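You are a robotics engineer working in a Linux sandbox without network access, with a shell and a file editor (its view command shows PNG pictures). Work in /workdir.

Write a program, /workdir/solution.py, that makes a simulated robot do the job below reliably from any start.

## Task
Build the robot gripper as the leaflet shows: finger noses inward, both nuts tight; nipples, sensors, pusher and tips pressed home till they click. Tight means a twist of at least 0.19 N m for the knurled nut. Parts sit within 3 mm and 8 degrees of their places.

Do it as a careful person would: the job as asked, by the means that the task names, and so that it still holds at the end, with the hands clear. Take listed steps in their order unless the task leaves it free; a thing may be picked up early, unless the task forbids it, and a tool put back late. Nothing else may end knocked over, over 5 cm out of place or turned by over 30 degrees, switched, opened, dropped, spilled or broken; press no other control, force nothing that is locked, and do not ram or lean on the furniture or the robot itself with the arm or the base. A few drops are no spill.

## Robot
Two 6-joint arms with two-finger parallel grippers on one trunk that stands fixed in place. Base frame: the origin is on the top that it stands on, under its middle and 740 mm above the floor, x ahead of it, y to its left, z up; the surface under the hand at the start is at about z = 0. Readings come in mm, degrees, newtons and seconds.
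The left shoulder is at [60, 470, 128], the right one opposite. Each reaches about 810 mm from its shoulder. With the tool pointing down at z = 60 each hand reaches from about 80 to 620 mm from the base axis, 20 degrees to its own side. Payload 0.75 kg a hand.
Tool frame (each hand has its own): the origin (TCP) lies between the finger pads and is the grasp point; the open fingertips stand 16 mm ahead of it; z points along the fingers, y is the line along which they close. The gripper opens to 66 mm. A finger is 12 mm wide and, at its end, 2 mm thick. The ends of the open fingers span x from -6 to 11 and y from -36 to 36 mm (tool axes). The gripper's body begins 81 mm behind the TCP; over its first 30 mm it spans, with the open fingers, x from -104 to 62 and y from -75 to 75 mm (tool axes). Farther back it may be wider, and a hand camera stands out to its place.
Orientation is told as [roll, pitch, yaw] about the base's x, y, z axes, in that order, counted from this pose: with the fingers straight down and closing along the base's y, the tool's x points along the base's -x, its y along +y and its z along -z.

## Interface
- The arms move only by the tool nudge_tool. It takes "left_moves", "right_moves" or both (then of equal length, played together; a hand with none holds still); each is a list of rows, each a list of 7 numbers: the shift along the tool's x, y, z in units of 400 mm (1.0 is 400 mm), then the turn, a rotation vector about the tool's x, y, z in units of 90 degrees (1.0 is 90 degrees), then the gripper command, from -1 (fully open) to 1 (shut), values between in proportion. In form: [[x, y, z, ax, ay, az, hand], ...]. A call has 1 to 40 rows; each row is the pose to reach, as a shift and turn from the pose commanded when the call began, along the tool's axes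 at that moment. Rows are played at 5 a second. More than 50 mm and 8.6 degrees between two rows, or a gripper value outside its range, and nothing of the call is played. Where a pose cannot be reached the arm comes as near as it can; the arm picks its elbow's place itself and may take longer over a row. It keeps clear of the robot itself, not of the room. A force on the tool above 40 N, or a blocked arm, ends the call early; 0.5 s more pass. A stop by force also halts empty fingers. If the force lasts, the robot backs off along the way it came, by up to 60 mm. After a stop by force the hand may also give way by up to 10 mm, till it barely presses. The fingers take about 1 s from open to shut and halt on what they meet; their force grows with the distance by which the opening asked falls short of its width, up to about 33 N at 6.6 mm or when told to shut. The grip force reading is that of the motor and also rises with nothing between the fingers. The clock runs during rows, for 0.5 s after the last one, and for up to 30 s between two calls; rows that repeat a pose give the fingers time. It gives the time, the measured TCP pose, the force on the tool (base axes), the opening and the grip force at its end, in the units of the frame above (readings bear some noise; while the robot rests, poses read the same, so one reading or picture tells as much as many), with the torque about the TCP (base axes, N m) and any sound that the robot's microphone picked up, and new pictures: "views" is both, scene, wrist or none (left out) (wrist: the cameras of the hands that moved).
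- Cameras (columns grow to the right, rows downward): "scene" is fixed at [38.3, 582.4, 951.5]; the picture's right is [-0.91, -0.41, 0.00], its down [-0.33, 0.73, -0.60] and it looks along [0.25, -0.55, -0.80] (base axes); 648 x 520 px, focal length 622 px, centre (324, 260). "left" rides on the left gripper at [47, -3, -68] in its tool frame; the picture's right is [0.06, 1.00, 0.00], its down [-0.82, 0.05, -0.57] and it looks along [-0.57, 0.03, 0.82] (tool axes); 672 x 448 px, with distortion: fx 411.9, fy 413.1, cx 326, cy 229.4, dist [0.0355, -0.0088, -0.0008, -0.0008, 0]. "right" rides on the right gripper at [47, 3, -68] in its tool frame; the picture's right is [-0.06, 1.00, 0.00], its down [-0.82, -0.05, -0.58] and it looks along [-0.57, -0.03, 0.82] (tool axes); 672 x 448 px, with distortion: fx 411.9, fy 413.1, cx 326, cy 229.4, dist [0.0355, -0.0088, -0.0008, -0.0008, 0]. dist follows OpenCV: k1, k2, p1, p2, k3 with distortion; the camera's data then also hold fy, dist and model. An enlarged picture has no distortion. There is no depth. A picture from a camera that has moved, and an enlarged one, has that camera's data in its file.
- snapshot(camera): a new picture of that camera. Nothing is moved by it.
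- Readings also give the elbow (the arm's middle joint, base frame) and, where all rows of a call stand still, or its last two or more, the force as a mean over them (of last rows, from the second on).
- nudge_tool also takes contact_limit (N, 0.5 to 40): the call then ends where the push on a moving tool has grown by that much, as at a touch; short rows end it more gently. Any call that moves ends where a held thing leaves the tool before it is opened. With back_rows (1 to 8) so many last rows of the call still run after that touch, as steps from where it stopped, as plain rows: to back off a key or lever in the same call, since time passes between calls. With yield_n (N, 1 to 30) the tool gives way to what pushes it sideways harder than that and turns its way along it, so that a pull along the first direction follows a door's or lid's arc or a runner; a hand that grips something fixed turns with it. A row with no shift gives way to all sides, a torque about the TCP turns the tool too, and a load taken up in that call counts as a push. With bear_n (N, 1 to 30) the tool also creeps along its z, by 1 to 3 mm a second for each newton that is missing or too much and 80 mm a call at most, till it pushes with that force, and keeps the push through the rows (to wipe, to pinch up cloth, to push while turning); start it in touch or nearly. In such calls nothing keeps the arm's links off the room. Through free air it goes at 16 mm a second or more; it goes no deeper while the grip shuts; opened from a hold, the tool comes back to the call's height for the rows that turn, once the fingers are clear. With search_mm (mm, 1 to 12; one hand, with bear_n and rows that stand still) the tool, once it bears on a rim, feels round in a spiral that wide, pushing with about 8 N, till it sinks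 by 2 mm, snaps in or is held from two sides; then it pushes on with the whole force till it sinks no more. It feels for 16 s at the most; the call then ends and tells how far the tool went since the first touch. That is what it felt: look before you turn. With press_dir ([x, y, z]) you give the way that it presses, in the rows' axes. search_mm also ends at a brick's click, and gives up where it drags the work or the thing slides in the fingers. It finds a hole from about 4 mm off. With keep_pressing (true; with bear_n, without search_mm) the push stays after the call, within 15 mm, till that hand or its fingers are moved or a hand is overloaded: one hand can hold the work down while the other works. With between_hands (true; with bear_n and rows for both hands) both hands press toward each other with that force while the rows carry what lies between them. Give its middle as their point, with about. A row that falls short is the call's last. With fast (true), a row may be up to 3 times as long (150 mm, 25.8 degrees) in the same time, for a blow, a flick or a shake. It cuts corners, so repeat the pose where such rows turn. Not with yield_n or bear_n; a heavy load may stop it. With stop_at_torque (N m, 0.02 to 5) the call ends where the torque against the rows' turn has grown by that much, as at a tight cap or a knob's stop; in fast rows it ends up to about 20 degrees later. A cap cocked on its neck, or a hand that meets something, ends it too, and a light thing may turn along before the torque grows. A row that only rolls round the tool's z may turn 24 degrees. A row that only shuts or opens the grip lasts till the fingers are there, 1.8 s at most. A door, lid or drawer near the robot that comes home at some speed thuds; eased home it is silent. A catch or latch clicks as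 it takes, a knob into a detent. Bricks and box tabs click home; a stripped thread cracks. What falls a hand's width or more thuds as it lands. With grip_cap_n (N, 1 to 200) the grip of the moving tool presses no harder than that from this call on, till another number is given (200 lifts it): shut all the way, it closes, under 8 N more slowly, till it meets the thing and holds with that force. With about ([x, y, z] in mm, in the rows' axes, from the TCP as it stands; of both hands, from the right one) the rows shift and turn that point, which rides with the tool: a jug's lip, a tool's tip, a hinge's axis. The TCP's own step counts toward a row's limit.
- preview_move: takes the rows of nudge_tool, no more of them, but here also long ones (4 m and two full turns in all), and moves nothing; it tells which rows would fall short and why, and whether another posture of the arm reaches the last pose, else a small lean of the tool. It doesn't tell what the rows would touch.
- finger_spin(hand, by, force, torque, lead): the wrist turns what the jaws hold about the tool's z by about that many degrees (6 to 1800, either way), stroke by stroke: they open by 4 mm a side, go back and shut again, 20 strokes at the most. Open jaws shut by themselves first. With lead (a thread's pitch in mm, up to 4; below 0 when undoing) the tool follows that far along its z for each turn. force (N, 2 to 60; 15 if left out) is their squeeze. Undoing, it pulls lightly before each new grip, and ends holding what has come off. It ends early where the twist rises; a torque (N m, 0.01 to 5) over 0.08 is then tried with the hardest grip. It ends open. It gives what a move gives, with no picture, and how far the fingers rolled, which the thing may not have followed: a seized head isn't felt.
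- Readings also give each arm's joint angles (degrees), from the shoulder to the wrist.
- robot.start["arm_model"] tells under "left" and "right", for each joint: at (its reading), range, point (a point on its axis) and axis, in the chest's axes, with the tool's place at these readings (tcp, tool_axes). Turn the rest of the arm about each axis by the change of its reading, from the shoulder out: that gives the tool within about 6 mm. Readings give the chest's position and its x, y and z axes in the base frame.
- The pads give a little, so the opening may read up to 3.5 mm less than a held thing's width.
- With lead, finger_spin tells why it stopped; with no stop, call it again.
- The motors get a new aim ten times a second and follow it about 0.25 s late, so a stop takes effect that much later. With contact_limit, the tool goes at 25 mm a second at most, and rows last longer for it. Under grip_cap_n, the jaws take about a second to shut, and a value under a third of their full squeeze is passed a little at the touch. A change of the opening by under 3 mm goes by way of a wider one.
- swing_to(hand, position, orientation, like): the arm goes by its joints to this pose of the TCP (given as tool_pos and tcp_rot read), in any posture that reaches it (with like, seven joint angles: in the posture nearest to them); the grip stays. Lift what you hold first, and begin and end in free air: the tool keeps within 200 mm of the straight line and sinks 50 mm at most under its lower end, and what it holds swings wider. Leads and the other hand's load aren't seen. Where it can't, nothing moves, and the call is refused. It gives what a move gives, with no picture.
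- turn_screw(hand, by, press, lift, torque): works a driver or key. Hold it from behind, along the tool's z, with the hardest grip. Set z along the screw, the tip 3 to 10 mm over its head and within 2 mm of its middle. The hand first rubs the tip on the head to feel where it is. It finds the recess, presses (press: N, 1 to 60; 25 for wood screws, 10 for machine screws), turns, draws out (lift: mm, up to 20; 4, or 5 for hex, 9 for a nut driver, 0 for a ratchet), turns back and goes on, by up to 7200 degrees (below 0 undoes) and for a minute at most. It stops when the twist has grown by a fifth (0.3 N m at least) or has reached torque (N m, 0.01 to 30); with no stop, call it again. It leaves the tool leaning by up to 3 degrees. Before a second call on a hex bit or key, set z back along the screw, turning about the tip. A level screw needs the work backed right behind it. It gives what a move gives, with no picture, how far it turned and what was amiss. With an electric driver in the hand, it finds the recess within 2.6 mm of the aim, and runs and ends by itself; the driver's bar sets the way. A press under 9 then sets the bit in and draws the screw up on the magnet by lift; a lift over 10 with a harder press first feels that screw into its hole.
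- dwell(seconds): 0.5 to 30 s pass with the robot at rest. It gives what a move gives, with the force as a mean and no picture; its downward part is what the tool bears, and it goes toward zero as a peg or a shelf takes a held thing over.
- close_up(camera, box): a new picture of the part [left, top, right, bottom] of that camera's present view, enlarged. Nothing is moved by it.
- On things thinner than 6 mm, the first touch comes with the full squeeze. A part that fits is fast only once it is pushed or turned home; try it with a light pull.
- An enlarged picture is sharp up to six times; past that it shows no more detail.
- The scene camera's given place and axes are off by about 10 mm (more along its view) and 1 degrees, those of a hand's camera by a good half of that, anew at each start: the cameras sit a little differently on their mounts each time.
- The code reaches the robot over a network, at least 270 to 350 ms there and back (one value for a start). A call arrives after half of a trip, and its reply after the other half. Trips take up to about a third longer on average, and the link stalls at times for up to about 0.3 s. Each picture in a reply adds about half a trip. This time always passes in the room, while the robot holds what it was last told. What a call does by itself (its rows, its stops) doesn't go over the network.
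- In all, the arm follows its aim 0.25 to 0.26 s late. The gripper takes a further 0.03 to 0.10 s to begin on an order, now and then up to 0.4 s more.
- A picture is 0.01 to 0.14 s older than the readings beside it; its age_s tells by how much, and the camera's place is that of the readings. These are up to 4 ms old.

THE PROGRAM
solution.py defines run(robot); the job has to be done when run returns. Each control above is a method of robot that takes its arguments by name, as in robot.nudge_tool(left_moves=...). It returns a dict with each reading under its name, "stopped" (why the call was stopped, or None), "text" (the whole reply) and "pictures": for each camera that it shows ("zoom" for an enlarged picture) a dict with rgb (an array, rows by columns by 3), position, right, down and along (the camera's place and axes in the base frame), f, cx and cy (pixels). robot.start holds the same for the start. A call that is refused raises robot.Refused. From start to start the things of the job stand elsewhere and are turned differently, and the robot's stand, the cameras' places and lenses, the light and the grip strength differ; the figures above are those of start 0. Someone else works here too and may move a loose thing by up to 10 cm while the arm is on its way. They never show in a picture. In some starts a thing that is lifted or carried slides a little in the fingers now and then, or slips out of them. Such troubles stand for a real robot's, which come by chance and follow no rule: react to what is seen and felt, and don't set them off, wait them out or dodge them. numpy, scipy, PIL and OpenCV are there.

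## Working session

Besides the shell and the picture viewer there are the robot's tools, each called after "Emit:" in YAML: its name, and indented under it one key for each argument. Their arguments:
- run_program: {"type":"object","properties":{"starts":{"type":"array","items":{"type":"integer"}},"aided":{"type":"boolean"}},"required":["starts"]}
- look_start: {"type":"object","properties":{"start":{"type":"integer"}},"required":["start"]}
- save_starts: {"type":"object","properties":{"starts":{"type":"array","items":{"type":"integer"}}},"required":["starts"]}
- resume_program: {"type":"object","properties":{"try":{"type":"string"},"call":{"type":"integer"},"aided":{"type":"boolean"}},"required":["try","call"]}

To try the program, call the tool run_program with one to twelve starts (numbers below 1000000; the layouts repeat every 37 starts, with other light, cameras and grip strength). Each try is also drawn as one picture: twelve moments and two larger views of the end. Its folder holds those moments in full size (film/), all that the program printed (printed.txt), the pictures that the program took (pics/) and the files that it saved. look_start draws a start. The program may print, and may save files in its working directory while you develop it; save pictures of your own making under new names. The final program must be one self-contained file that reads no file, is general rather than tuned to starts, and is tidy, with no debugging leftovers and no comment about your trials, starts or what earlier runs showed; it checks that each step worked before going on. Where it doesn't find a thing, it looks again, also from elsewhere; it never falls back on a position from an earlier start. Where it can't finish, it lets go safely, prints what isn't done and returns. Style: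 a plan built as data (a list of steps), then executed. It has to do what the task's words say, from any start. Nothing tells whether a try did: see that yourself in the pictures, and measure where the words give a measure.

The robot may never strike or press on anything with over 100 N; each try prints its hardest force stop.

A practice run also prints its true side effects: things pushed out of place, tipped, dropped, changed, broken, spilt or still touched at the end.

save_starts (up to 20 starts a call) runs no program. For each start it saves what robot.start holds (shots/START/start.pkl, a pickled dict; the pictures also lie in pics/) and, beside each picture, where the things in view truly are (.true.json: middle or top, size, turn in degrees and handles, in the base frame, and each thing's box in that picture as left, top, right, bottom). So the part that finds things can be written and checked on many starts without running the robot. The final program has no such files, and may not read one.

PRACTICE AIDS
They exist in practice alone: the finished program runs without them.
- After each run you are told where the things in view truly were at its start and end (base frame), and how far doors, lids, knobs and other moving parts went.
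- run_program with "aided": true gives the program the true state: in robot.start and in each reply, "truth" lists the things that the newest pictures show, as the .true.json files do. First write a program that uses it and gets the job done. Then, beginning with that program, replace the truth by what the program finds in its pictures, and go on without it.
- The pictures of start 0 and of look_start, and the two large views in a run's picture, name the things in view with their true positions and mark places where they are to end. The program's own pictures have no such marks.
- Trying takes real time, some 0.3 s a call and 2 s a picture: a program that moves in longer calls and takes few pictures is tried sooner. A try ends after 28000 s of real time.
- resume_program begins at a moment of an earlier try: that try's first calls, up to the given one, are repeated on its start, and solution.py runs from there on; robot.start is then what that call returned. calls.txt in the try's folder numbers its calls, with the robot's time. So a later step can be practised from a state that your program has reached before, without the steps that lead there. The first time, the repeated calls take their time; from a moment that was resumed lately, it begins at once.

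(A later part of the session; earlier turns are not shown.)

View /tmp/a.png

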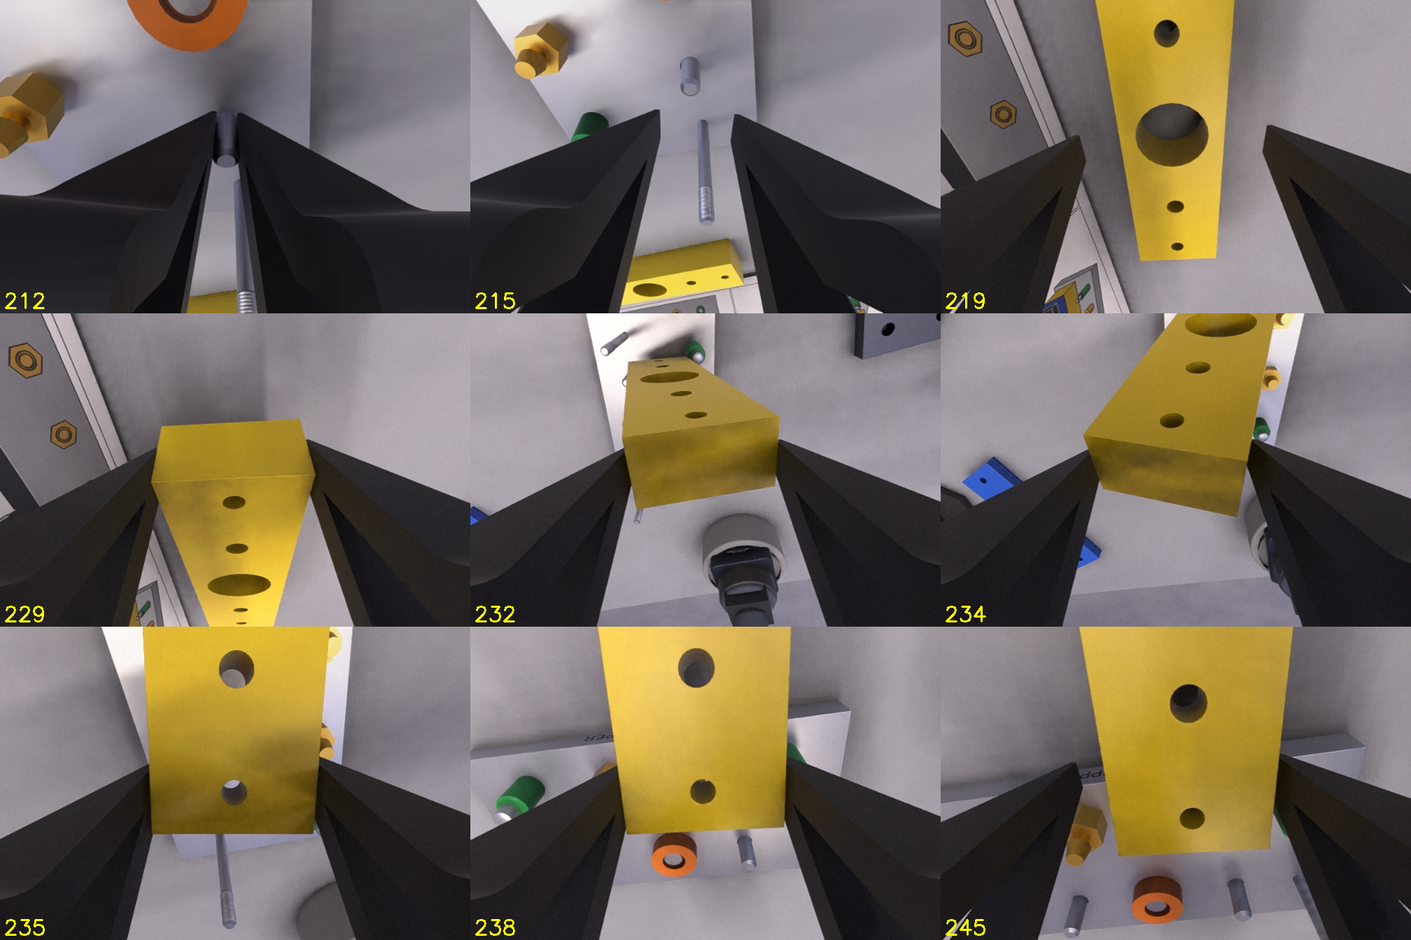

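```bash
cd /workdir && awk '/STEP 12/,/STEP 14/' runs/034_start1/log.txt | grep -v TRUTH | cut -c1-150 | awk 'NR<14 || NR>48'; echo; for s in 1 6; do grep TRUE runs/034_start$s/log.txt | cut -c6-70 | tr '\n' ';'; echo; done
```

```text
=== STEP 12 mount cover call 407 t 827.3
## 407 cover 0 [228. 345.] left direct cost 3.6 lean 0 joints [-36. -11. 147. 0. 44. -54.] [-45. 24. 87. 0. 69. 35.]
410 seen cover 0.93 331 [ 0.7 -0.83 0.69 0. -0. -0.14]
412 l at part miss [ 0.7 -0.2 0.4] [-0.1 0.1 -0.3] F [1.3, -1.0, 3.0] open 60.2
413 l shut miss [ 0.7 0.3 -0.1] [-0.2 0. -0.4] F [0.6, -1.4, 4.0] open 45.4
!! 414 the part slipped out of the fingers [233.92 345.63 58.55] 844.1
424 looked round [] [('cover', array([229., 346.]), 0), ('flange', array([361., 146.]), 0)]
## 424 cover 0 [229. 346.] left direct cost 3.6 lean 0 joints [-36. -11. 147. 0. 44. -52.] [-45. 24. 87. 0. 69. 35.]
426 seen cover 0.93 334 [ 1.34 -1.52 0.77 -0. -0.05 -0.06]
428 l at part miss [0.5 1. 0.1] [-0.3 -0.3 0.1] F [0.6, -0.2, 3.2] open 60.0
429 l shut miss [-0.5 1.3 0.1] [-0.3 0.2 0.2] F [0.1, 1.2, 11.6] open 45.4
430 held 0.9 441 [ 0.26 0.01 1.24 -0.14 -0.29 0.08]
433 held 0.86 440 [-0.13 -0.02 0.14 -0.19 0.05 -0.03]
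475 stack 0.79 590 [-0.19 0.26 -0.17 0.64 0.07 0.05]
475 base 0.77 62 [ 0.53 -0.02 0.01 0.23 0.56 0. ]
476 held 0.92 79 [ 0.01 0.04 0.19 -0.23 -0.02 -0. ]
476 stack 0.76 634 [-0. -0.13 -0.57 0.3 0.03 -0.05]
476 base 0.96 20 [ 0.41 -0.02 0. 0.01 0.46 -0. ]
477 l level 7 miss [ 0.3 -0.4 1. ] [-0.4 0.1 0.1] F [0.9, -1.9, 3.2] open 16.9
478 l level 3 miss [ 0.4 0.8 -0. ] [-0.4 0.1 0.2] F [2.1, -2.6, 3.3] open 16.9
479 l level -4 miss [ 1.5 -0.1 4.5] [-0.6 -0.1 0.1] F [2.7, -2.4, 11.4] open 16.9
480 l rubbed miss [1.2 0.3 0.6] [-0.7 -0.1 -0.3] F [2.0, -1.6, 8.6] open 16.9
NOT SEATED [1.18 0.27 8.65]
482 held 0.91 79 [-0.01 0.03 -0.08 0.28 0.02 0. ]
482 stack 0.77 485 [-0.82 0.07 0.17 0.34 -0.2 0.3 ]
482 base 0.8 61 [0.07 0.22 0.01 0.29 0.08 0. ]
483 held 0.96 79 [ 0.01 -0.02 0.06 -0.2 -0.09 -0. ]
483 stack 0.76 630 [ 0.86 -0.16 -0.34 0.4 -0.14 -0.16]
483 base 0.97 38 [ 0.35 0.13 0.01 -0.62 0.29 0. ]
484 l level 7 miss [-0.6 0.2 -2.3] [ 0.1 0.2 -0. ] F [3.2, -2.4, 2.2] open 16.8
485 l level 3 miss [0.9 0.3 0.5] [-0.1 -0. -0. ] F [1.7, -2.5, 3.2] open 16.8
486 l level -4 miss [ 0.5 -0.3 3.6] [-0.4 -0.2 0.1] F [1.3, -2.3, 6.2] open 16.8
487 l rubbed miss [-0.3 1.3 -5. ] [-0.2 0.3 0.1] F [1.8, -1.4, 0.8] open 16.8
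488 l down miss [0.2 0.1 0.9] [-0.7 0.2 0.1] F [0.2, -1.8, 4.3] open 16.8 snap
489 l pressed 10 miss [-0. 0. 0.6] [-0.8 0.1 0.1] F [0.5, -0.4, 14.1] open 16.8
489 held 0.96 79 [ 0.02 0.05 0.1 -0.01 -0.02 -0. ]
SEATED 1 [-0.04 0.08 0.68]
491 l open pos [383.7 145.8 81.4] F [1.6, -1.3, 0.0] open 33.8
492 stack 0.72 914 [-0.64 0.67 0.73 0.23 -0.05 -0.12]
492 base 0.96 108 [-0.4 0.14 0.04 0.18 0.2 -0.01]
after False
=== STEP 14 mount nut call 492 t 1010.9

sensor [0.3 0.4 0. ] 0 -80.0 flange [364.0, 141.0, 37.0] -81.0;sensor [-0.3 -0.2 0. ] 0 68.0 flange [364.0, 140.0, 37.0] -81.0;nipple [-0.3 -0.1 0.5] 0 60.0 flange [364.0, 140.0, 37.0] -81.0;nipple [-0.8 -0.6 0.5] 0 120.0 flange [364.0, 140.0, 37.0] -81.0;ring [-0.7 -0.6 0. ] 0 133.0 flange [364.0, 140.0, 37.0] -81.0;pin [-0.1 -0.1 1. ] 0 38.0 flange [364.0, 140.0, 37.0] -81.0;pin [-0.1 -0.3 1. ] 0 37.0 flange [364.0, 140.0, 37.0] -81.0;housing [-0.7 -0.6 0. ] 0 -180.0 flange [364.0, 140.0, 37.0] -81.;piston [-0.7 -0.6 -0.1] 0 -3.0 flange [364.0, 140.0, 37.0] -81.0;guide [0.5 0.2 0. ] 0 -180.0 flange [364.0, 140.0, 37.0] -81.0;slide [-0.1 -0.6 0. ] 0 -180.0 flange [364.0, 140.0, 37.0] -81.0;slide [-1.1 0.3 0. ] 0 -180.0 flange [364.0, 140.0, 37.0] -81.0;cover [-0.7 -0.6 0.6] 0 -180.0 flange [364.0, 140.0, 37.0] -81.0;finger [-0.5 0.3 0. ] 0 1.0 flange [359.0, 144.0, 37.0] -82.0;finger [-2.3 0.5 0. ] 0 -180.0 flange [359.0, 144.0, 37.0] -82.0;
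sensor [-0.1 -0.9 1. ] 0 -176.0 flange [309.0, 82.0, 37.0] -17.0;sensor [0.1 0.1 0. ] 0 173.0 flange [309.0, 82.0, 37.0] -17.0;nipple [ 0.6 -0.4 0.5] 0 120.0 flange [308.0, 83.0, 37.0] -17.0;nipple [ 0.3 -0.2 0.5] 0 119.0 flange [308.0, 83.0, 37.0] -17.0;ring [-0.4 -0.2 0. ] 0 -47.0 flange [308.0, 83.0, 37.0] -17.0;pin [ 0.8 -0.1 1. ] 0 -29.0 flange [308.0, 83.0, 37.0] -17.0;pin [ 0.6 -0.6 1. ] 0 -68.0 flange [308.0, 83.0, 37.0] -17.0;housing [-0.7 0.8 0. ] 0 -180.0 flange [308.0, 83.0, 37.0] -17.0;piston [ 0.3 1.1 -0.1] 0 -76.0 flange [308.0, 83.0, 37.0] -17.0;guide [-0.4 -0.2 0. ] 0 -180.0 flange [308.0, 83.0, 37.0] -17.0;slide [-0.6 -0.9 0. ] 0 -1.0 flange [308.0, 83.0, 37.0] -17.0;slide [-0.2 0.6 0. ] 0 -180.0 flange [308.0, 83.0, 37.0] -17.0;cover [-0.4 -0.2 0.6] 0 -180.0 flange [308.0, 83.0, 37.0] -17.0;nut [0.2 0.4 0. ] 0 -40.0 flange [308.0, 83.0, 37.0] -17.0;nut [-0.2 0. 0. ] 0 -64.0 flange [307.0, 87.0, 37.0] -19.0;nut [-0.2 0.2 0. ] 0 -96.0 flange [307.0, 87.0, 37.0] -19.0;nut [-0.5 0.8 0. ] 0 -121.0 flange [306.0, 90.0, 37.0] -18.0;finger [-0.9 1. 0. ] 0 0.0 flange [306.0, 90.0, 37.0] -18.0;finger [-0.3 0.9 0. ] 0 -180.0 flange [306.0, 90.0, 37.0] -18.0;
```

```bash
cd /workdir && grep -v "^65 TRUTH" runs/034_start19/log.txt | grep -E "SURVEY|##|seen|!!|TRUTH|looked|on table|open pos" | cut -c1-330 | head -40
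```

```text
SURVEY missing ['tip'] 102 [('cover', array([372., 344.]), 0.0), ('flange', array([256., 98.]), 0.0), ('housing', array([104., 307.]), 0.0), ('guide', array([268., 296.]), 0.0), ('rack', array([511., -60.]), 0.0), ('pin', array([ 420., -268.]), 1.2), ('pin', array([333., 227.]), 1.9), ('nipple', array([ 348., -290.]), 2.2), ('ni
## 63 sensor 0 [176. 159.] left direct cost 3.3 lean 0 joints [-69. 8. 121. 0. 51. -57.] [-62. 10. 116. 0. 53. -30.]
65 seen sensor 0.56 138 [ 0.81 1.82 -0.25 0.02 -0.04 5.28]
80 l open pos [228.5 162.3 32.3] F [2.3, -3.0, -2.0] open 29.7
81 TRUTH odd sensor [218. 160. 22.] yaw 140.0 tilt 0
## 81 sensor 0 [339. 171.] left direct cost 3.2 lean 0 joints [-47. 20. 102. 0. 58. 2.] [-69. 28. 87. 0. 64. -8.]
84 seen sensor 0.68 138 [ 0.22 1.34 -0.19 0.02 0.01 0.95]
99 l open pos [225. 34.9 30.3] F [-0.2, -1.2, -1.3] open 21.4
100 TRUTH odd sensor [214. 34. 22.] yaw -18.0 tilt 0
## 100 nipple 0 [ 256. -232.] right [180. -36.] cost 6.7 lean 0 joints [ 50. 5. 126. 0. 50. 7.] [74. 27. 92. 0. 62. 44.]
104 seen nipple 0.86 116 [ 2.2 7.11 0.57 -0.06 0.03 -0.67]
116 r on table miss [-0.7 2.7 5.8] [ 1. -0.4 0.3] F [-0.4, -2.4, 22.3] open 15.4
117 r on table miss [-0.7 2.7 5.8] [ 0.9 -0.7 0.3] F [-0.7, -6.5, 20.7] open 15.4
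118 r on table miss [-0.7 2.7 5.8] [ 0.9 -0.9 0.3] F [-1.7, -6.0, 23.4] open 15.4
120 r open pos [181.3 -32.7 32. ] F [-1.5, -4.6, -0.8] open 30.6
121 TRUTH odd nipple [182. -22. 9.] yaw 159.0 tilt 90
121 seen nipple 0.38 173 [-0.31 -0.01 0.06 0. 0. 0.71]
!! 121 the nipple is not where it was [180.95 -36.91 58.19] 242.6
132 looked round ['nipple'] [('nipple', array([ 353., -285.]), 0), ('flange', array([258., 98.]), 0)]
142 looked round [] [('nipple', array([ 353., -285.]), 0), ('nipple', array([191., -22.]), 90), ('flange', array([258., 98.]), 0)]
## 142 nipple 0 [ 353. -285.] right [228. -24.] cost 7.2 lean 0 joints [ 32. 10. 118. 0. 52. 21.] [ 69. 31. 84. 0. 65. -21.]
145 seen nipple 0.82 128 [-1.78 -1.27 -0.09 -0.04 0.05 1.41]
154 r on table miss [-0. 0.3 -1.2] [-0. -0.2 -0. ] F [0.0, 0.9, 1.3] open 15.4
156 r open pos [228. -21.3 26.9] F [-1.2, -3.7, -0.5] open 30.6
157 TRUTH odd nipple [215. -24. 17.] yaw -180.0 tilt 0
157 seen nipple 0.87 118 [-0.87 -0.34 -0.27 0.05 0. 0.16]
## 157 nipple 0 [228. -25.] left direct cost 4.5 lean 0 joints [-71. 40. 67. 0. 72. 19.] [-65. 16. 108. 0. 56. -4.]
161 seen nipple 0.89 119 [ 2.94 2.85 -0.18 -0.03 0.03 0.58]
176 l open pos [226.7 118.9 30.3] F [1.0, 0.0, -0.2] open 22.5
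177 TRUTH odd nipple [217. 118. 21.] yaw -152.0 tilt 0
## 177 nipple 90 [191. -22.] right [ 348. -516.] cost 16.1 lean 0 joints [74. 30. 87. 0. 63. 3.] [ -9. 3. 130. -0. 47. -9.]
181 seen nipple 0.76 168 [-0.88 -3.85 -0.02 0.02 0. -2.03]
193 r on table miss [1.2 0.9 0.9] [-0.4 -0.3 0.2] F [1.6, 0.1, 11.1] open 15.4
194 r on table miss [1.6 0.6 0.8] [-0.5 -0.4 0.3] F [1.2, -0.4, 11.0] open 15.4
195 r on table miss [1.7 0.5 0.8] [-0.7 -0.5 -0.1] F [1.5, 0.8, 11.4] open 15.4
197 r open pos [ 352.5 -515.7 18.1] F [3.7, -0.2, 0.1] open 33.6
198 TRUTH odd nipple [ 343. -508. 8.] yaw 90.0 tilt 90
198 seen nipple 0.67 243 [ 0.95 -1.89 0.4 0. -0.02 -0.1 ]
## 198 nipple 90 [ 350. -517.] right [ 480. -516.] cost 9.5 lean 44 joints [-6. 32. 97. -4. 94. -5.] [ 15. 25. 110. -56. 61. 125.]
201 seen nipple 0.72 160 [ 0.02 1.02 -0.42 0.01 0.02 -0.18]
```

```bash
cd /workdir && ls && wc -l src/*.py && cat mk.sh && cat src/x2.py
```

```text
an1.py
an10.py
an11.py
an12.py
an13.py
an14.py
an15.py
an16.py
an17.py
an18.py
an2.py
an3.py
an4.py
an5.py
an6.py
an7.py
an8.py
an9.py
dev.py
dry.py
full.py
log2.txt
mk.sh
mont.py
pics
pics.py
runs
sf2.py
shapefit.py
shots
solution.py
src
src_old1
start0
sv.py
  276 src/a_geom.py
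   94 src/b_parts.py
  233 src/c_view.py
  127 src/d_kin.py
  323 src/e_world.py
  180 src/f_arm.py
   21 src/g_survey.py
  207 src/h_plan.py
  474 src/i_job.py
   67 src/x2.py
 2002 total
#!/bin/bash
cd /workdir; cat src/[a-w]_*.py src/x2.py "$@" > solution.py

import pickle,time,os,traceback
np.set_printoptions(precision=2,suppress=True,linewidth=200,legacy='1.25')
_LF={};_SPY=[None]
def _log(name,a):
    if name not in _LF: _LF[name]=open(name,'w')
    print(' '.join(' '.join(str(x) for x in a).split()),file=_LF[name],flush=True)
def log(*a): _log('log.txt',a)
def log2(*a): _log('log2.txt',a)
def N(): return _SPY[0].n if _SPY[0] else 0
NAMES={'gripper flange':'flange','dowel pin':'pin','orange cushion ring':'ring','yellow housing':'housing','piston':'piston','blue guide plate':'guide','jaw slide':'slide','black cover plate':'cover','gripper finger':'finger','brass hose nipple':'nipple','green sensor':'sensor','knurled nut':'nut','white pusher':'pusher','red finger tip':'tip','pin holder':'rack'}
class Spy:
    def __init__(s,robot,n=0): s._r=robot;s.start=robot.start;s.Refused=robot.Refused;s.n=n;s.f=open('calls.pkl','wb');_SPY[0]=s;s.b=None;s.told=[];s.truth=[];s.np=0
    def __getattr__(s,name):
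        def call(**k):
            r=getattr(s._r,name)(**k);s.n+=1
            d=dict(r);d['pictures']={c:{**p,'rgb':cv2.imencode('.png',np.asarray(p['rgb']))[1]} for c,p in r['pictures'].items()}
            pickle.dump((s.n,name,k,d),s.f);s.f.flush()
            if r.get('heard') and r['heard']!='snap': log(s.n,'HEARD',r['heard'])
            if r.get('truth') and r['pictures']: s.truth=r['truth'];s.odd()
            return r
        return call
    def odd(s):
        if not s.b: return
        known=[(k,apply(t.place@f,sh.middle)) for t in s.b.table.things for sh,f in t.shape.members for k in SHAPES if SHAPES[k] is sh]
        for t in s.truth:
            k=NAMES.get(t['name']);c=np.array(t['centre'])
            if k and not (s.b.part and s.b.part.kind==k) and not any(kk==k and length(p-c)<6 for kk,p in known+s.told):
                s.told.append((k,c));log(s.n,'TRUTH odd',k,c,'yaw',t['yaw'],'tilt',t['tilt'])
def truth_of(step):
    T=_SPY[0].truth;fl=[t for t in T if t['name']=='gripper flange']
    if fl:
        F=flat_pose(*fl[0]['centre'][:2],0,fl[0]['yaw']);want=apply(flat_pose(*step.seat),SHAPES[step.kind].middle)
        c=[(length(d),d.round(1),t['tilt'],wrap(t['yaw']-fl[0]['yaw'])) for t in T if NAMES.get(t['name'])==step.kind for d in [apply(inverse(F),t['centre'])-want]]
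        if c: log('  TRUE',step.kind,*min(c,key=lambda x:x[0])[1:],'flange',fl[0]['centre'],fl[0]['yaw'])
def _kind(sh): return next(k for k in SHAPES if SHAPES[k] is sh)
def _pack(t): return t and (t.kind,t.place,[(_kind(sh),f) for sh,f in t.shape.members],t.evidence)
def _shape(m): return SHAPES[m[0][0]] if len(m)==1 and np.allclose(m[0][1],np.eye(4)) else group([(SHAPES[k],f) for k,f in m])
def _unpack(p): return p and Thing(p[0],p[1],_shape(p[2]),p[3])
def save(name,b):
    t=b.table
    pickle.dump(dict(arm=b.arms.index(b.arm),part=_pack(b.part),held=b.held,width=b.width,n=N(),counts=t.counts,built=[(_kind(sh),f) for sh,f in t.built.members],cov=t.covariance[:36,:36],
      arms=[{**{k:getattr(a,k) for k in('side','sign','asked','ways','joints','opening','aim','gripped','load','heard')},'err':a.chain.errors,'mount':a.chain.given_mount} for a in b.arms],things=[_pack(x) for x in t.things],fixtures=[_pack(x) for x in t.fixtures]),open('%s%d.pkl'%(name,N()),'wb'))
def restore(name,robot):
    d=pickle.load(open(name,'rb'));arms=[];robot=Spy(robot,d['n']) if robot else None
    for e in d['arms']:
        a=Arm.__new__(Arm);a.__dict__.update(e);a.robot=robot;a.chain=TrueChain((60,470*a.sign,128),e['mount']);a.reply=dict(pictures={},clock=0);arms.append(a)
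    t=Map(a.chain for a in arms)
    for a in arms: a.chain.errors=a.err
    t.things=[_unpack(x) for x in d['things']];t.fixtures=[_unpack(x) for x in d['fixtures']];t.counts=d['counts'];t.built=_shape(d['built']);t.covariance=d['cov']
    b=Builder(arms,t);b.held=d['held'];b.arm=arms[d['arm']];b.part=_unpack(d['part']);b.width=d['width']
    if robot: robot.b=b
    return b
def st(arm,tag,goal=None):
    r=arm.reply;h=arm.side;b=_SPY[0].b;p=b.held[:3,3] if b.part else PINCH
    log(N(),h[0],tag,'miss' if goal is not None else 'pos',(-arm.miss(goal,p) if goal is not None else arm.tool[:3,3]).round(1),turn_vector(arm.tool@inverse(goal)).round(1) if goal is not None else '','F',r[h+'_wrist_force'],'open',arm.opening,r['stopped'] or '',r.get('heard',''))
def go(b,first=0,last=99):
    for i,step in list(enumerate(PLAN))[first:last]:
        log('=== STEP',i,step.action,step.kind,'call',N(),'t',b.arm.reply.get('clock'));save('s',b)
        if not carry_out(b,step): log('FAILED',i);print('FAILED',i);break
        truth_of(step)
    else: log('ALL DONE')
    b.free_hand();b.park()
def fresh(robot):
    robot=Spy(robot);arms=[Arm(robot,'left'),Arm(robot,'right')];t=time.process_time();table=survey(robot,arms)
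    log('SURVEY missing',table.missing(table.counts),round(time.process_time()-t),[(t.kind,t.spot.round(),round(t.evidence,1)) for t in table.things])
    robot.b=Builder(arms,table);return robot.b
```

```bash
cd /workdir && cat src/a_geom.py src/b_parts.py
```

```text
"""Builds the robot gripper of the leaflet with two soft arms and their hand cameras.

Lengths are in mm and angles in degrees; poses are 4 x 4 matrices.
"""
import itertools
from dataclasses import dataclass, replace
from functools import cache, cached_property

import cv2
import numpy as np
from scipy.linalg import block_diag
from scipy.optimize import lsq_linear
from scipy.spatial import ConvexHull
from scipy.spatial.transform import Rotation

# ---------------------------------------------------------------- geometry

UP = np.array([0.0, 0.0, 1.0])
RAD = np.pi / 180


def turn(vector):
    """Rotation matrix of a rotation vector."""
    return cv2.Rodrigues(np.asarray(vector, float) * RAD)[0]


def turn_vector(matrix):
    return Rotation.from_matrix(matrix[:3, :3]).as_rotvec(degrees=True)


def pose(position=(0, 0, 0), rotation=None):
    result = np.eye(4)
    result[:3, 3] = position
    if rotation is not None:
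        result[:3, :3] = rotation
    return result


def flat_pose(x, y, z=0.0, yaw=0.0):
    return pose((x, y, z), turn((0, 0, yaw)))


def inverse(frame):
    return pose(-frame[:3, :3].T @ frame[:3, 3], frame[:3, :3].T)


def apply(frame, points):
    return np.asarray(points, float) @ frame[:3, :3].T + frame[:3, 3]


def shifted(frame, shift):
    return pose(frame[:3, 3] + shift, frame[:3, :3])


def nudged(frame, twist):
    """The frame after a shift and a turn along its own axes."""
    return frame @ pose(twist[:3], turn(twist[3:]))


def twist_between(first, second):
    step = inverse(first) @ second
    return np.r_[step[:3, 3], turn_vector(step)]


def retell(frame):
    """The matrix that tells a twist of the outer axes along the axes of this frame."""
    result = np.zeros((6, 6))
    result[:3, :3] = result[3:, 3:] = frame[:3, :3].T
    result[:3, 3:] = frame[:3, :3].T @ np.cross(frame[:3, 3], np.eye(3)) * RAD
    return result


def spread(*deviations):
    """The covariance of independent errors."""
    return np.diag(np.square(np.array(deviations, float)))


def yaw_of(frame):
    return np.degrees(np.arctan2(frame[1, 0] - frame[0, 1], frame[0, 0] + frame[1, 1]))


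def levelled(frame, height=0.0):
    return flat_pose(frame[0, 3], frame[1, 3], height, yaw_of(frame))


def lean_of(frame):
    return np.degrees(np.arccos(np.clip(frame[2, 2], -1, 1)))


def wrap(angle, period=360.0):
    return (angle + period / 2) % period - period / 2


def length(vectors):
    return np.linalg.norm(vectors, axis=-1)


def unit(vectors):
    return vectors / np.maximum(length(vectors), 1e-9)[..., None]


def turn_onto(first, second):
    """The smallest rotation that takes one direction to another."""
    axis = np.cross(first, second)
    if length(axis) < 1e-9:
        axis = np.cross(first, (1.0, 0.0, 0.01))
    return turn(unit(axis) * np.degrees(np.arccos(np.clip(np.dot(first, second), -1, 1))))


# ---------------------------------------------------------------- shapes

def polygon(radius, corners, x=0.0, y=0.0):
    angles = np.arange(corners) * 2 * np.pi / corners
    return np.c_[x + radius * np.cos(angles), y + radius * np.sin(angles)]


def rectangle(size_x, size_y, x=0.0, y=0.0):
    return np.array([(1, 1), (-1, 1), (-1, -1), (1, -1)]) * (size_x / 2, size_y / 2) + (x, y)


def at_height(outline, z):
    return np.c_[outline, np.full(len(outline), float(z))]


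def moved_edges(frame, rows):
    """Rows of a point and a direction each, told in the outer axes."""
    return np.c_[apply(frame, rows[:, :3]), rows[:, 3:] @ frame[:3, :3].T]


class Shape:
    """Convex solids, and the edges of them that a camera can see."""

    FACES = 14

    def __init__(self):
        self.members = [(self, pose())]
        self.solids, self.lines, self.circles, self.cones = [], [], [], []
        self.planes = np.zeros((0, self.FACES, 4))
        self.corners = np.zeros((0, 3))
        self._creases = {}

    @property
    def rest(self):
        """The pose of the part itself, which may lie tipped, in this shape."""
        return self.members[0][1]

    @property
    def is_round(self):
        return all(not shape.lines and abs(frame[2, 2]) > 0.99 for shape, frame in self.members)

    def solid(self, corners, planes=None):
        if planes is None:
            planes = np.unique(ConvexHull(corners).equations.round(4), axis=0)
        self.planes = np.r_[self.planes, np.resize(planes, (1, self.FACES, 4))]
        self.solids.append(corners)
        self.corners = np.r_[self.corners, corners]
        self.middle = (self.corners.min(0) + self.corners.max(0)) / 2
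        self.radius = length(self.corners - self.middle).max()
        return self

    def loop(self, outline, z):
        corners = at_height(outline, z)
        self.lines += zip(corners, np.roll(corners, 1, 0))
        return self

    def prism(self, outline, low, high, top=None):
        top = outline if top is None else top
        self.lines += zip(at_height(outline, low), at_height(top, high))
        if top is outline:
            self.loop(outline, low)
        return self.loop(top, high).solid(np.r_[at_height(outline, low), at_height(top, high)])

    def lathe(self, profile, x=0.0, y=0.0):
        """A turned body, from its (radius, height) pairs."""
        self.circles += [(x, y, z, r) for r, z in profile]
        for (r0, z0), (r1, z1) in zip(profile, profile[1:]):
            if z1 > z0:
                self.cones.append((x, y, r0, z0, r1, z1))
                self.solid(np.r_[at_height(polygon(r0, 12, x, y), z0),
                                 at_height(polygon(r1, 12, x, y), z1)])
        return self

    def holes(self, radius, z, places):
        self.circles += [(x, y, z, radius) for x, y in places]
        return self

    def distances(self, points):
        """About how far each point (own frame) is from the shape; below zero inside it."""
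        return (self.planes[..., :3] @ points.T + self.planes[..., 3:]).max(1).min(0)

    def hides(self, points, eye, grow=-0.12):
        """Which of the points this shape hides from the eye (both in its own frame)."""
        hidden = np.zeros(len(points), bool)
        rays = unit(points - eye)
        near = length(np.cross(rays, self.middle - eye)) < self.radius + abs(grow) + 1
        if near.any():
            normals = self.planes[..., :3].reshape(-1, 3).astype(np.float32)
            offsets = (self.planes[..., 3].ravel() - grow).astype(np.float32)
            shape = (-1,) + self.planes.shape[:2]
            start = (points[near].astype(np.float32) @ normals.T + offsets).reshape(shape)
            slope = (normals @ eye.astype(np.float32) + offsets).reshape(shape) - start
            crossing = -start / np.where(abs(slope) < 1e-6, np.float32(1e-6), slope)
            inward = slope <= -1e-6
            enter = np.where(inward, crossing, 0).max(2).clip(0)
            leave = np.where(inward, 1, crossing).min(2).clip(None, 1)
            hidden[near] = (enter < leave).any(1)
        return hidden

    @staticmethod
    def _along(lines, spacing):
        rows = [np.zeros((0, 6))]
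        for start, end in lines:
            count = int(round(length(end - start) / spacing))
            if count:
                share = (np.arange(count)[:, None] + 0.5) / count
                rows.append(np.c_[start + share * (end - start),
                                  np.tile(unit(end - start), (count, 1))])
        return np.concatenate(rows)

    def _own_creases(self, spacing):
        rows = [self._along(self.lines, spacing)]
        for x, y, z, radius in self.circles:
            ring = polygon(1, max(6, int(2 * np.pi * radius / spacing)))
            rows.append(np.c_[at_height(ring * radius + (x, y), z),
                              at_height(ring[:, ::-1] * (-1, 1), 0)])
        return np.concatenate(rows)

    def _own_outlines(self, eye, spacing):
        outlines = []
        for x, y, r0, z0, r1, z1 in self.cones:
            reach = np.hypot(eye[0] - x, eye[1] - y)
            radius = r0 + (r1 - r0) * (eye[2] - z0) / (z1 - z0)
            if abs(radius) < reach:
                for side in (-1, 1):
                    angle = np.arctan2(eye[1] - y, eye[0] - x) + side * np.arccos(radius / reach)
                    c, s = np.cos(angle), np.sin(angle)
                    outlines.append((np.array([x + r0 * c, y + r0 * s, z0]),
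                                     np.array([x + r1 * c, y + r1 * s, z1])))
        return self._along(outlines, spacing)

    def creases(self, spacing):
        if spacing not in self._creases:
            self._creases[spacing] = np.concatenate(
                [moved_edges(frame, shape._own_creases(spacing)) for shape, frame in self.members])
        return self._creases[spacing]

    def edges(self, eye, spacing):
        """Points on the edges and on the outlines for this eye, and their directions."""
        spacing = 2 ** (round(2 * np.log2(spacing)) / 2)
        rows = np.concatenate([self.creases(spacing)] + [
            moved_edges(frame, shape._own_outlines(apply(inverse(frame), eye), spacing))
            for shape, frame in self.members])
        return rows[:, :3], rows[:, 3:]

    @cached_property
    def centre_of_mass(self):
        axes = np.linspace(self.corners.min(0), self.corners.max(0), 41)[1::2]
        grid = np.array(list(itertools.product(*axes.T)))
        return grid[self.distances(grid) < 0].mean(0)


def group(members):
    """Several shapes, each at its frame, taken as one."""
    whole = Shape()
    whole.members = members
    for shape, frame in members:
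        for corners, planes in zip(shape.solids, shape.planes):
            whole.solid(apply(frame, corners), planes @ inverse(frame))
    return whole


def tipped(shape, down):
    """The shape on the table, with this direction of its own pointing down."""
    rotation = turn_onto(down, -UP)
    centre = rotation @ shape.centre_of_mass
    return group([(shape, pose((-centre[0], -centre[1], (shape.corners @ down).max()), rotation))])

# ---------------------------------------------------------------- the parts

STUD_X, DOWEL_X, SLIDE_X, STACK_Y, PORT_Y = 74, 42, 33, 22, -32
FLANGE_TOP, HOUSING_TOP, GUIDE_TOP, COVER_TOP, STUD_TOP = 14, 38, 52, 61, 74
FINGER_PIN_X = 12.3


def pair(x, y=0):
    return [(-x, y), (x, y)]


def flange_shape():
    shape = Shape().prism(rectangle(184, 100), 0.2, FLANGE_TOP - 0.2)
    shape.holes(4.15, FLANGE_TOP - 0.2, pair(21, PORT_Y) + pair(63, PORT_Y) + pair(DOWEL_X, STACK_Y))
    for x, y in pair(STUD_X, STACK_Y):
        shape.lathe([(2.9, FLANGE_TOP), (2.9, STUD_TOP - 1.2), (1.8, STUD_TOP)], x, y)
    return shape.lathe([(6, FLANGE_TOP), (6, 20.8), (4.9, 21.9)], 0, STACK_Y)


def plate_shape(height, bore, window=None):
    shape = Shape().prism(rectangle(172, 46), 0, height)
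    shape.holes(3.55, height, pair(STUD_X)).holes(bore, height, [(0, 0)])
    if window is None:
        return shape.holes(4.4, height, pair(DOWEL_X))
    for x, y in pair(SLIDE_X):
        shape.loop(rectangle(*window, x, y), height)
    return shape


def finger_shape():
    shape = Shape().prism(rectangle(24, 24), 0, 30.3).loop(rectangle(24, 24), 15.5)
    shape.loop(rectangle(15, 15), 0)
    shape.prism(rectangle(32.7, 24, 4.35), 30.3, 39.9)
    return shape.lathe([(3, 40), (3, 47), (2, 48)], FINGER_PIN_X)


def leaflet_shape():
    shape = Shape()
    face = np.array([(0, -210, 0), (0, 210, 0), (130, 210, 282), (130, -210, 282)], float)
    shape.lines += zip(face, np.roll(face, 1, 0))
    return shape.solid(np.r_[face, face[:2] + (195, 0, 0)])


SHAPES = {
    "leaflet": leaflet_shape(),
    "trunk": Shape().lathe([(56, 0), (56, 40), (42, 40), (42, 100), (25, 100), (25, 600)]),
    "mount": Shape().prism(polygon(109, 16)[1::2], 0, 9).lathe([(68, 9), (68, 82), (55, 82), (55, 160)]),
    "flange": flange_shape(),
    "rack": Shape().prism(rectangle(111.7, 73.7), 0, 16).holes(
        4.1, 16, list(itertools.product((-38, 0, 38), (-19, 19)))),
    "housing": plate_shape(24, 15.9),
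    "guide": plate_shape(14, 7.05, (39.7, 25.6)),
    "cover": plate_shape(8.7, 7.05, (26, 16.2)),
    "sensor": Shape().lathe([(3, 0), (4, 1), (4, 10), (7, 10), (7, 27), (6, 28), (4, 28), (4, 35),
                             (3, 36)]),
    "nipple": Shape().lathe([(3, 0), (3.95, 1), (3.95, 10)]).prism(polygon(8.6, 6), 10, 22).lathe(
        [(3.5, 22), (3.5, 26), (4.6, 26), (3.2, 33)]),
    "ring": Shape().lathe([(13, 0), (13, 10), (6.5, 10)]),
    "pin": Shape().lathe([(3, 0), (4, 1), (4, 28.5), (2.55, 30)]),
    "piston": Shape().lathe([(15.5, 0.3), (15.5, 2.7), (15.5, 5.8), (15.5, 11), (6, 11), (6, 38.5),
                             (4.7, 39.9), (3, 39.9), (3, 47), (2, 48)]),
    "slide": Shape().prism(rectangle(38, 24), 0, 8.7).prism(rectangle(14.1, 14.1), 8.7, 34.4).prism(
        rectangle(14.1, 14.1), 34.4, 35.9, rectangle(11.1, 11.1)),
    "pusher": Shape().lathe([(3.2, 0), (9, 0), (9, 12.9), (7, 14.9)]),
    "nut": Shape().lathe([(3.25, 0), (7, 0), (7, 6), (13, 6), (13, 18), (3.25, 18)]),
    "finger": finger_shape(),
    "tip": Shape().lathe([(3.2, 0), (8, 0), (8, 18.1), (6, 20.1)]),
}

SYMMETRY = {"flange": 360, "leaflet": 360, "finger": 360, "rack": 180, "housing": 180, "guide": 180,
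            "cover": 180, "slide": 180, "nipple": 60}
LARGE = {"flange": 1, "rack": 1, "housing": 1, "guide": 1, "cover": 1}
SMALL = {"sensor": 2, "nipple": 2, "ring": 1, "pin": 2, "piston": 1, "slide": 2, "pusher": 1,
         "nut": 2, "finger": 2, "tip": 2}
TINTS = {"housing": (0.11, 1.0), "guide": (-0.4, -0.6), "nipple": (0.22, 0.7), "sensor": (-0.45, 0.3),
         "ring": (0.5, 0.55), "tip": (0.9, 0.0)}
WEIGHTS = {"housing": 4.5, "guide": 2.5, "cover": 1.7, "slide": 0.8, "finger": 0.7}  # newtons


@cache
def rests(kind):
    """The part's shapes as it may come to rest on the table, the upright one first."""
    shape, found = SHAPES[kind], {}
    corners = shape.corners - shape.centre_of_mass
    rocked = unit(at_height(polygon(0.4, 12), 1))
    for down in ConvexHull(corners).equations[:, :3]:
        steady = (corners @ turn_onto(UP, down) @ rocked.T).max(0).min() > (corners @ down).max()
        if steady and down[2] > -0.99 and (kind != "ring" or down[2] < 0.99):
            if shape.is_round:
                down = np.array([length(down[:2]), 0, down[2]])
            side = round(np.degrees(np.arctan2(down[1], down[0] + 1e-6))) % SYMMETRY.get(kind, 360)
            found.setdefault((round(down[2], 2), side), down)
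    return [shape] + [tipped(shape, down) for down in found.values()]
```

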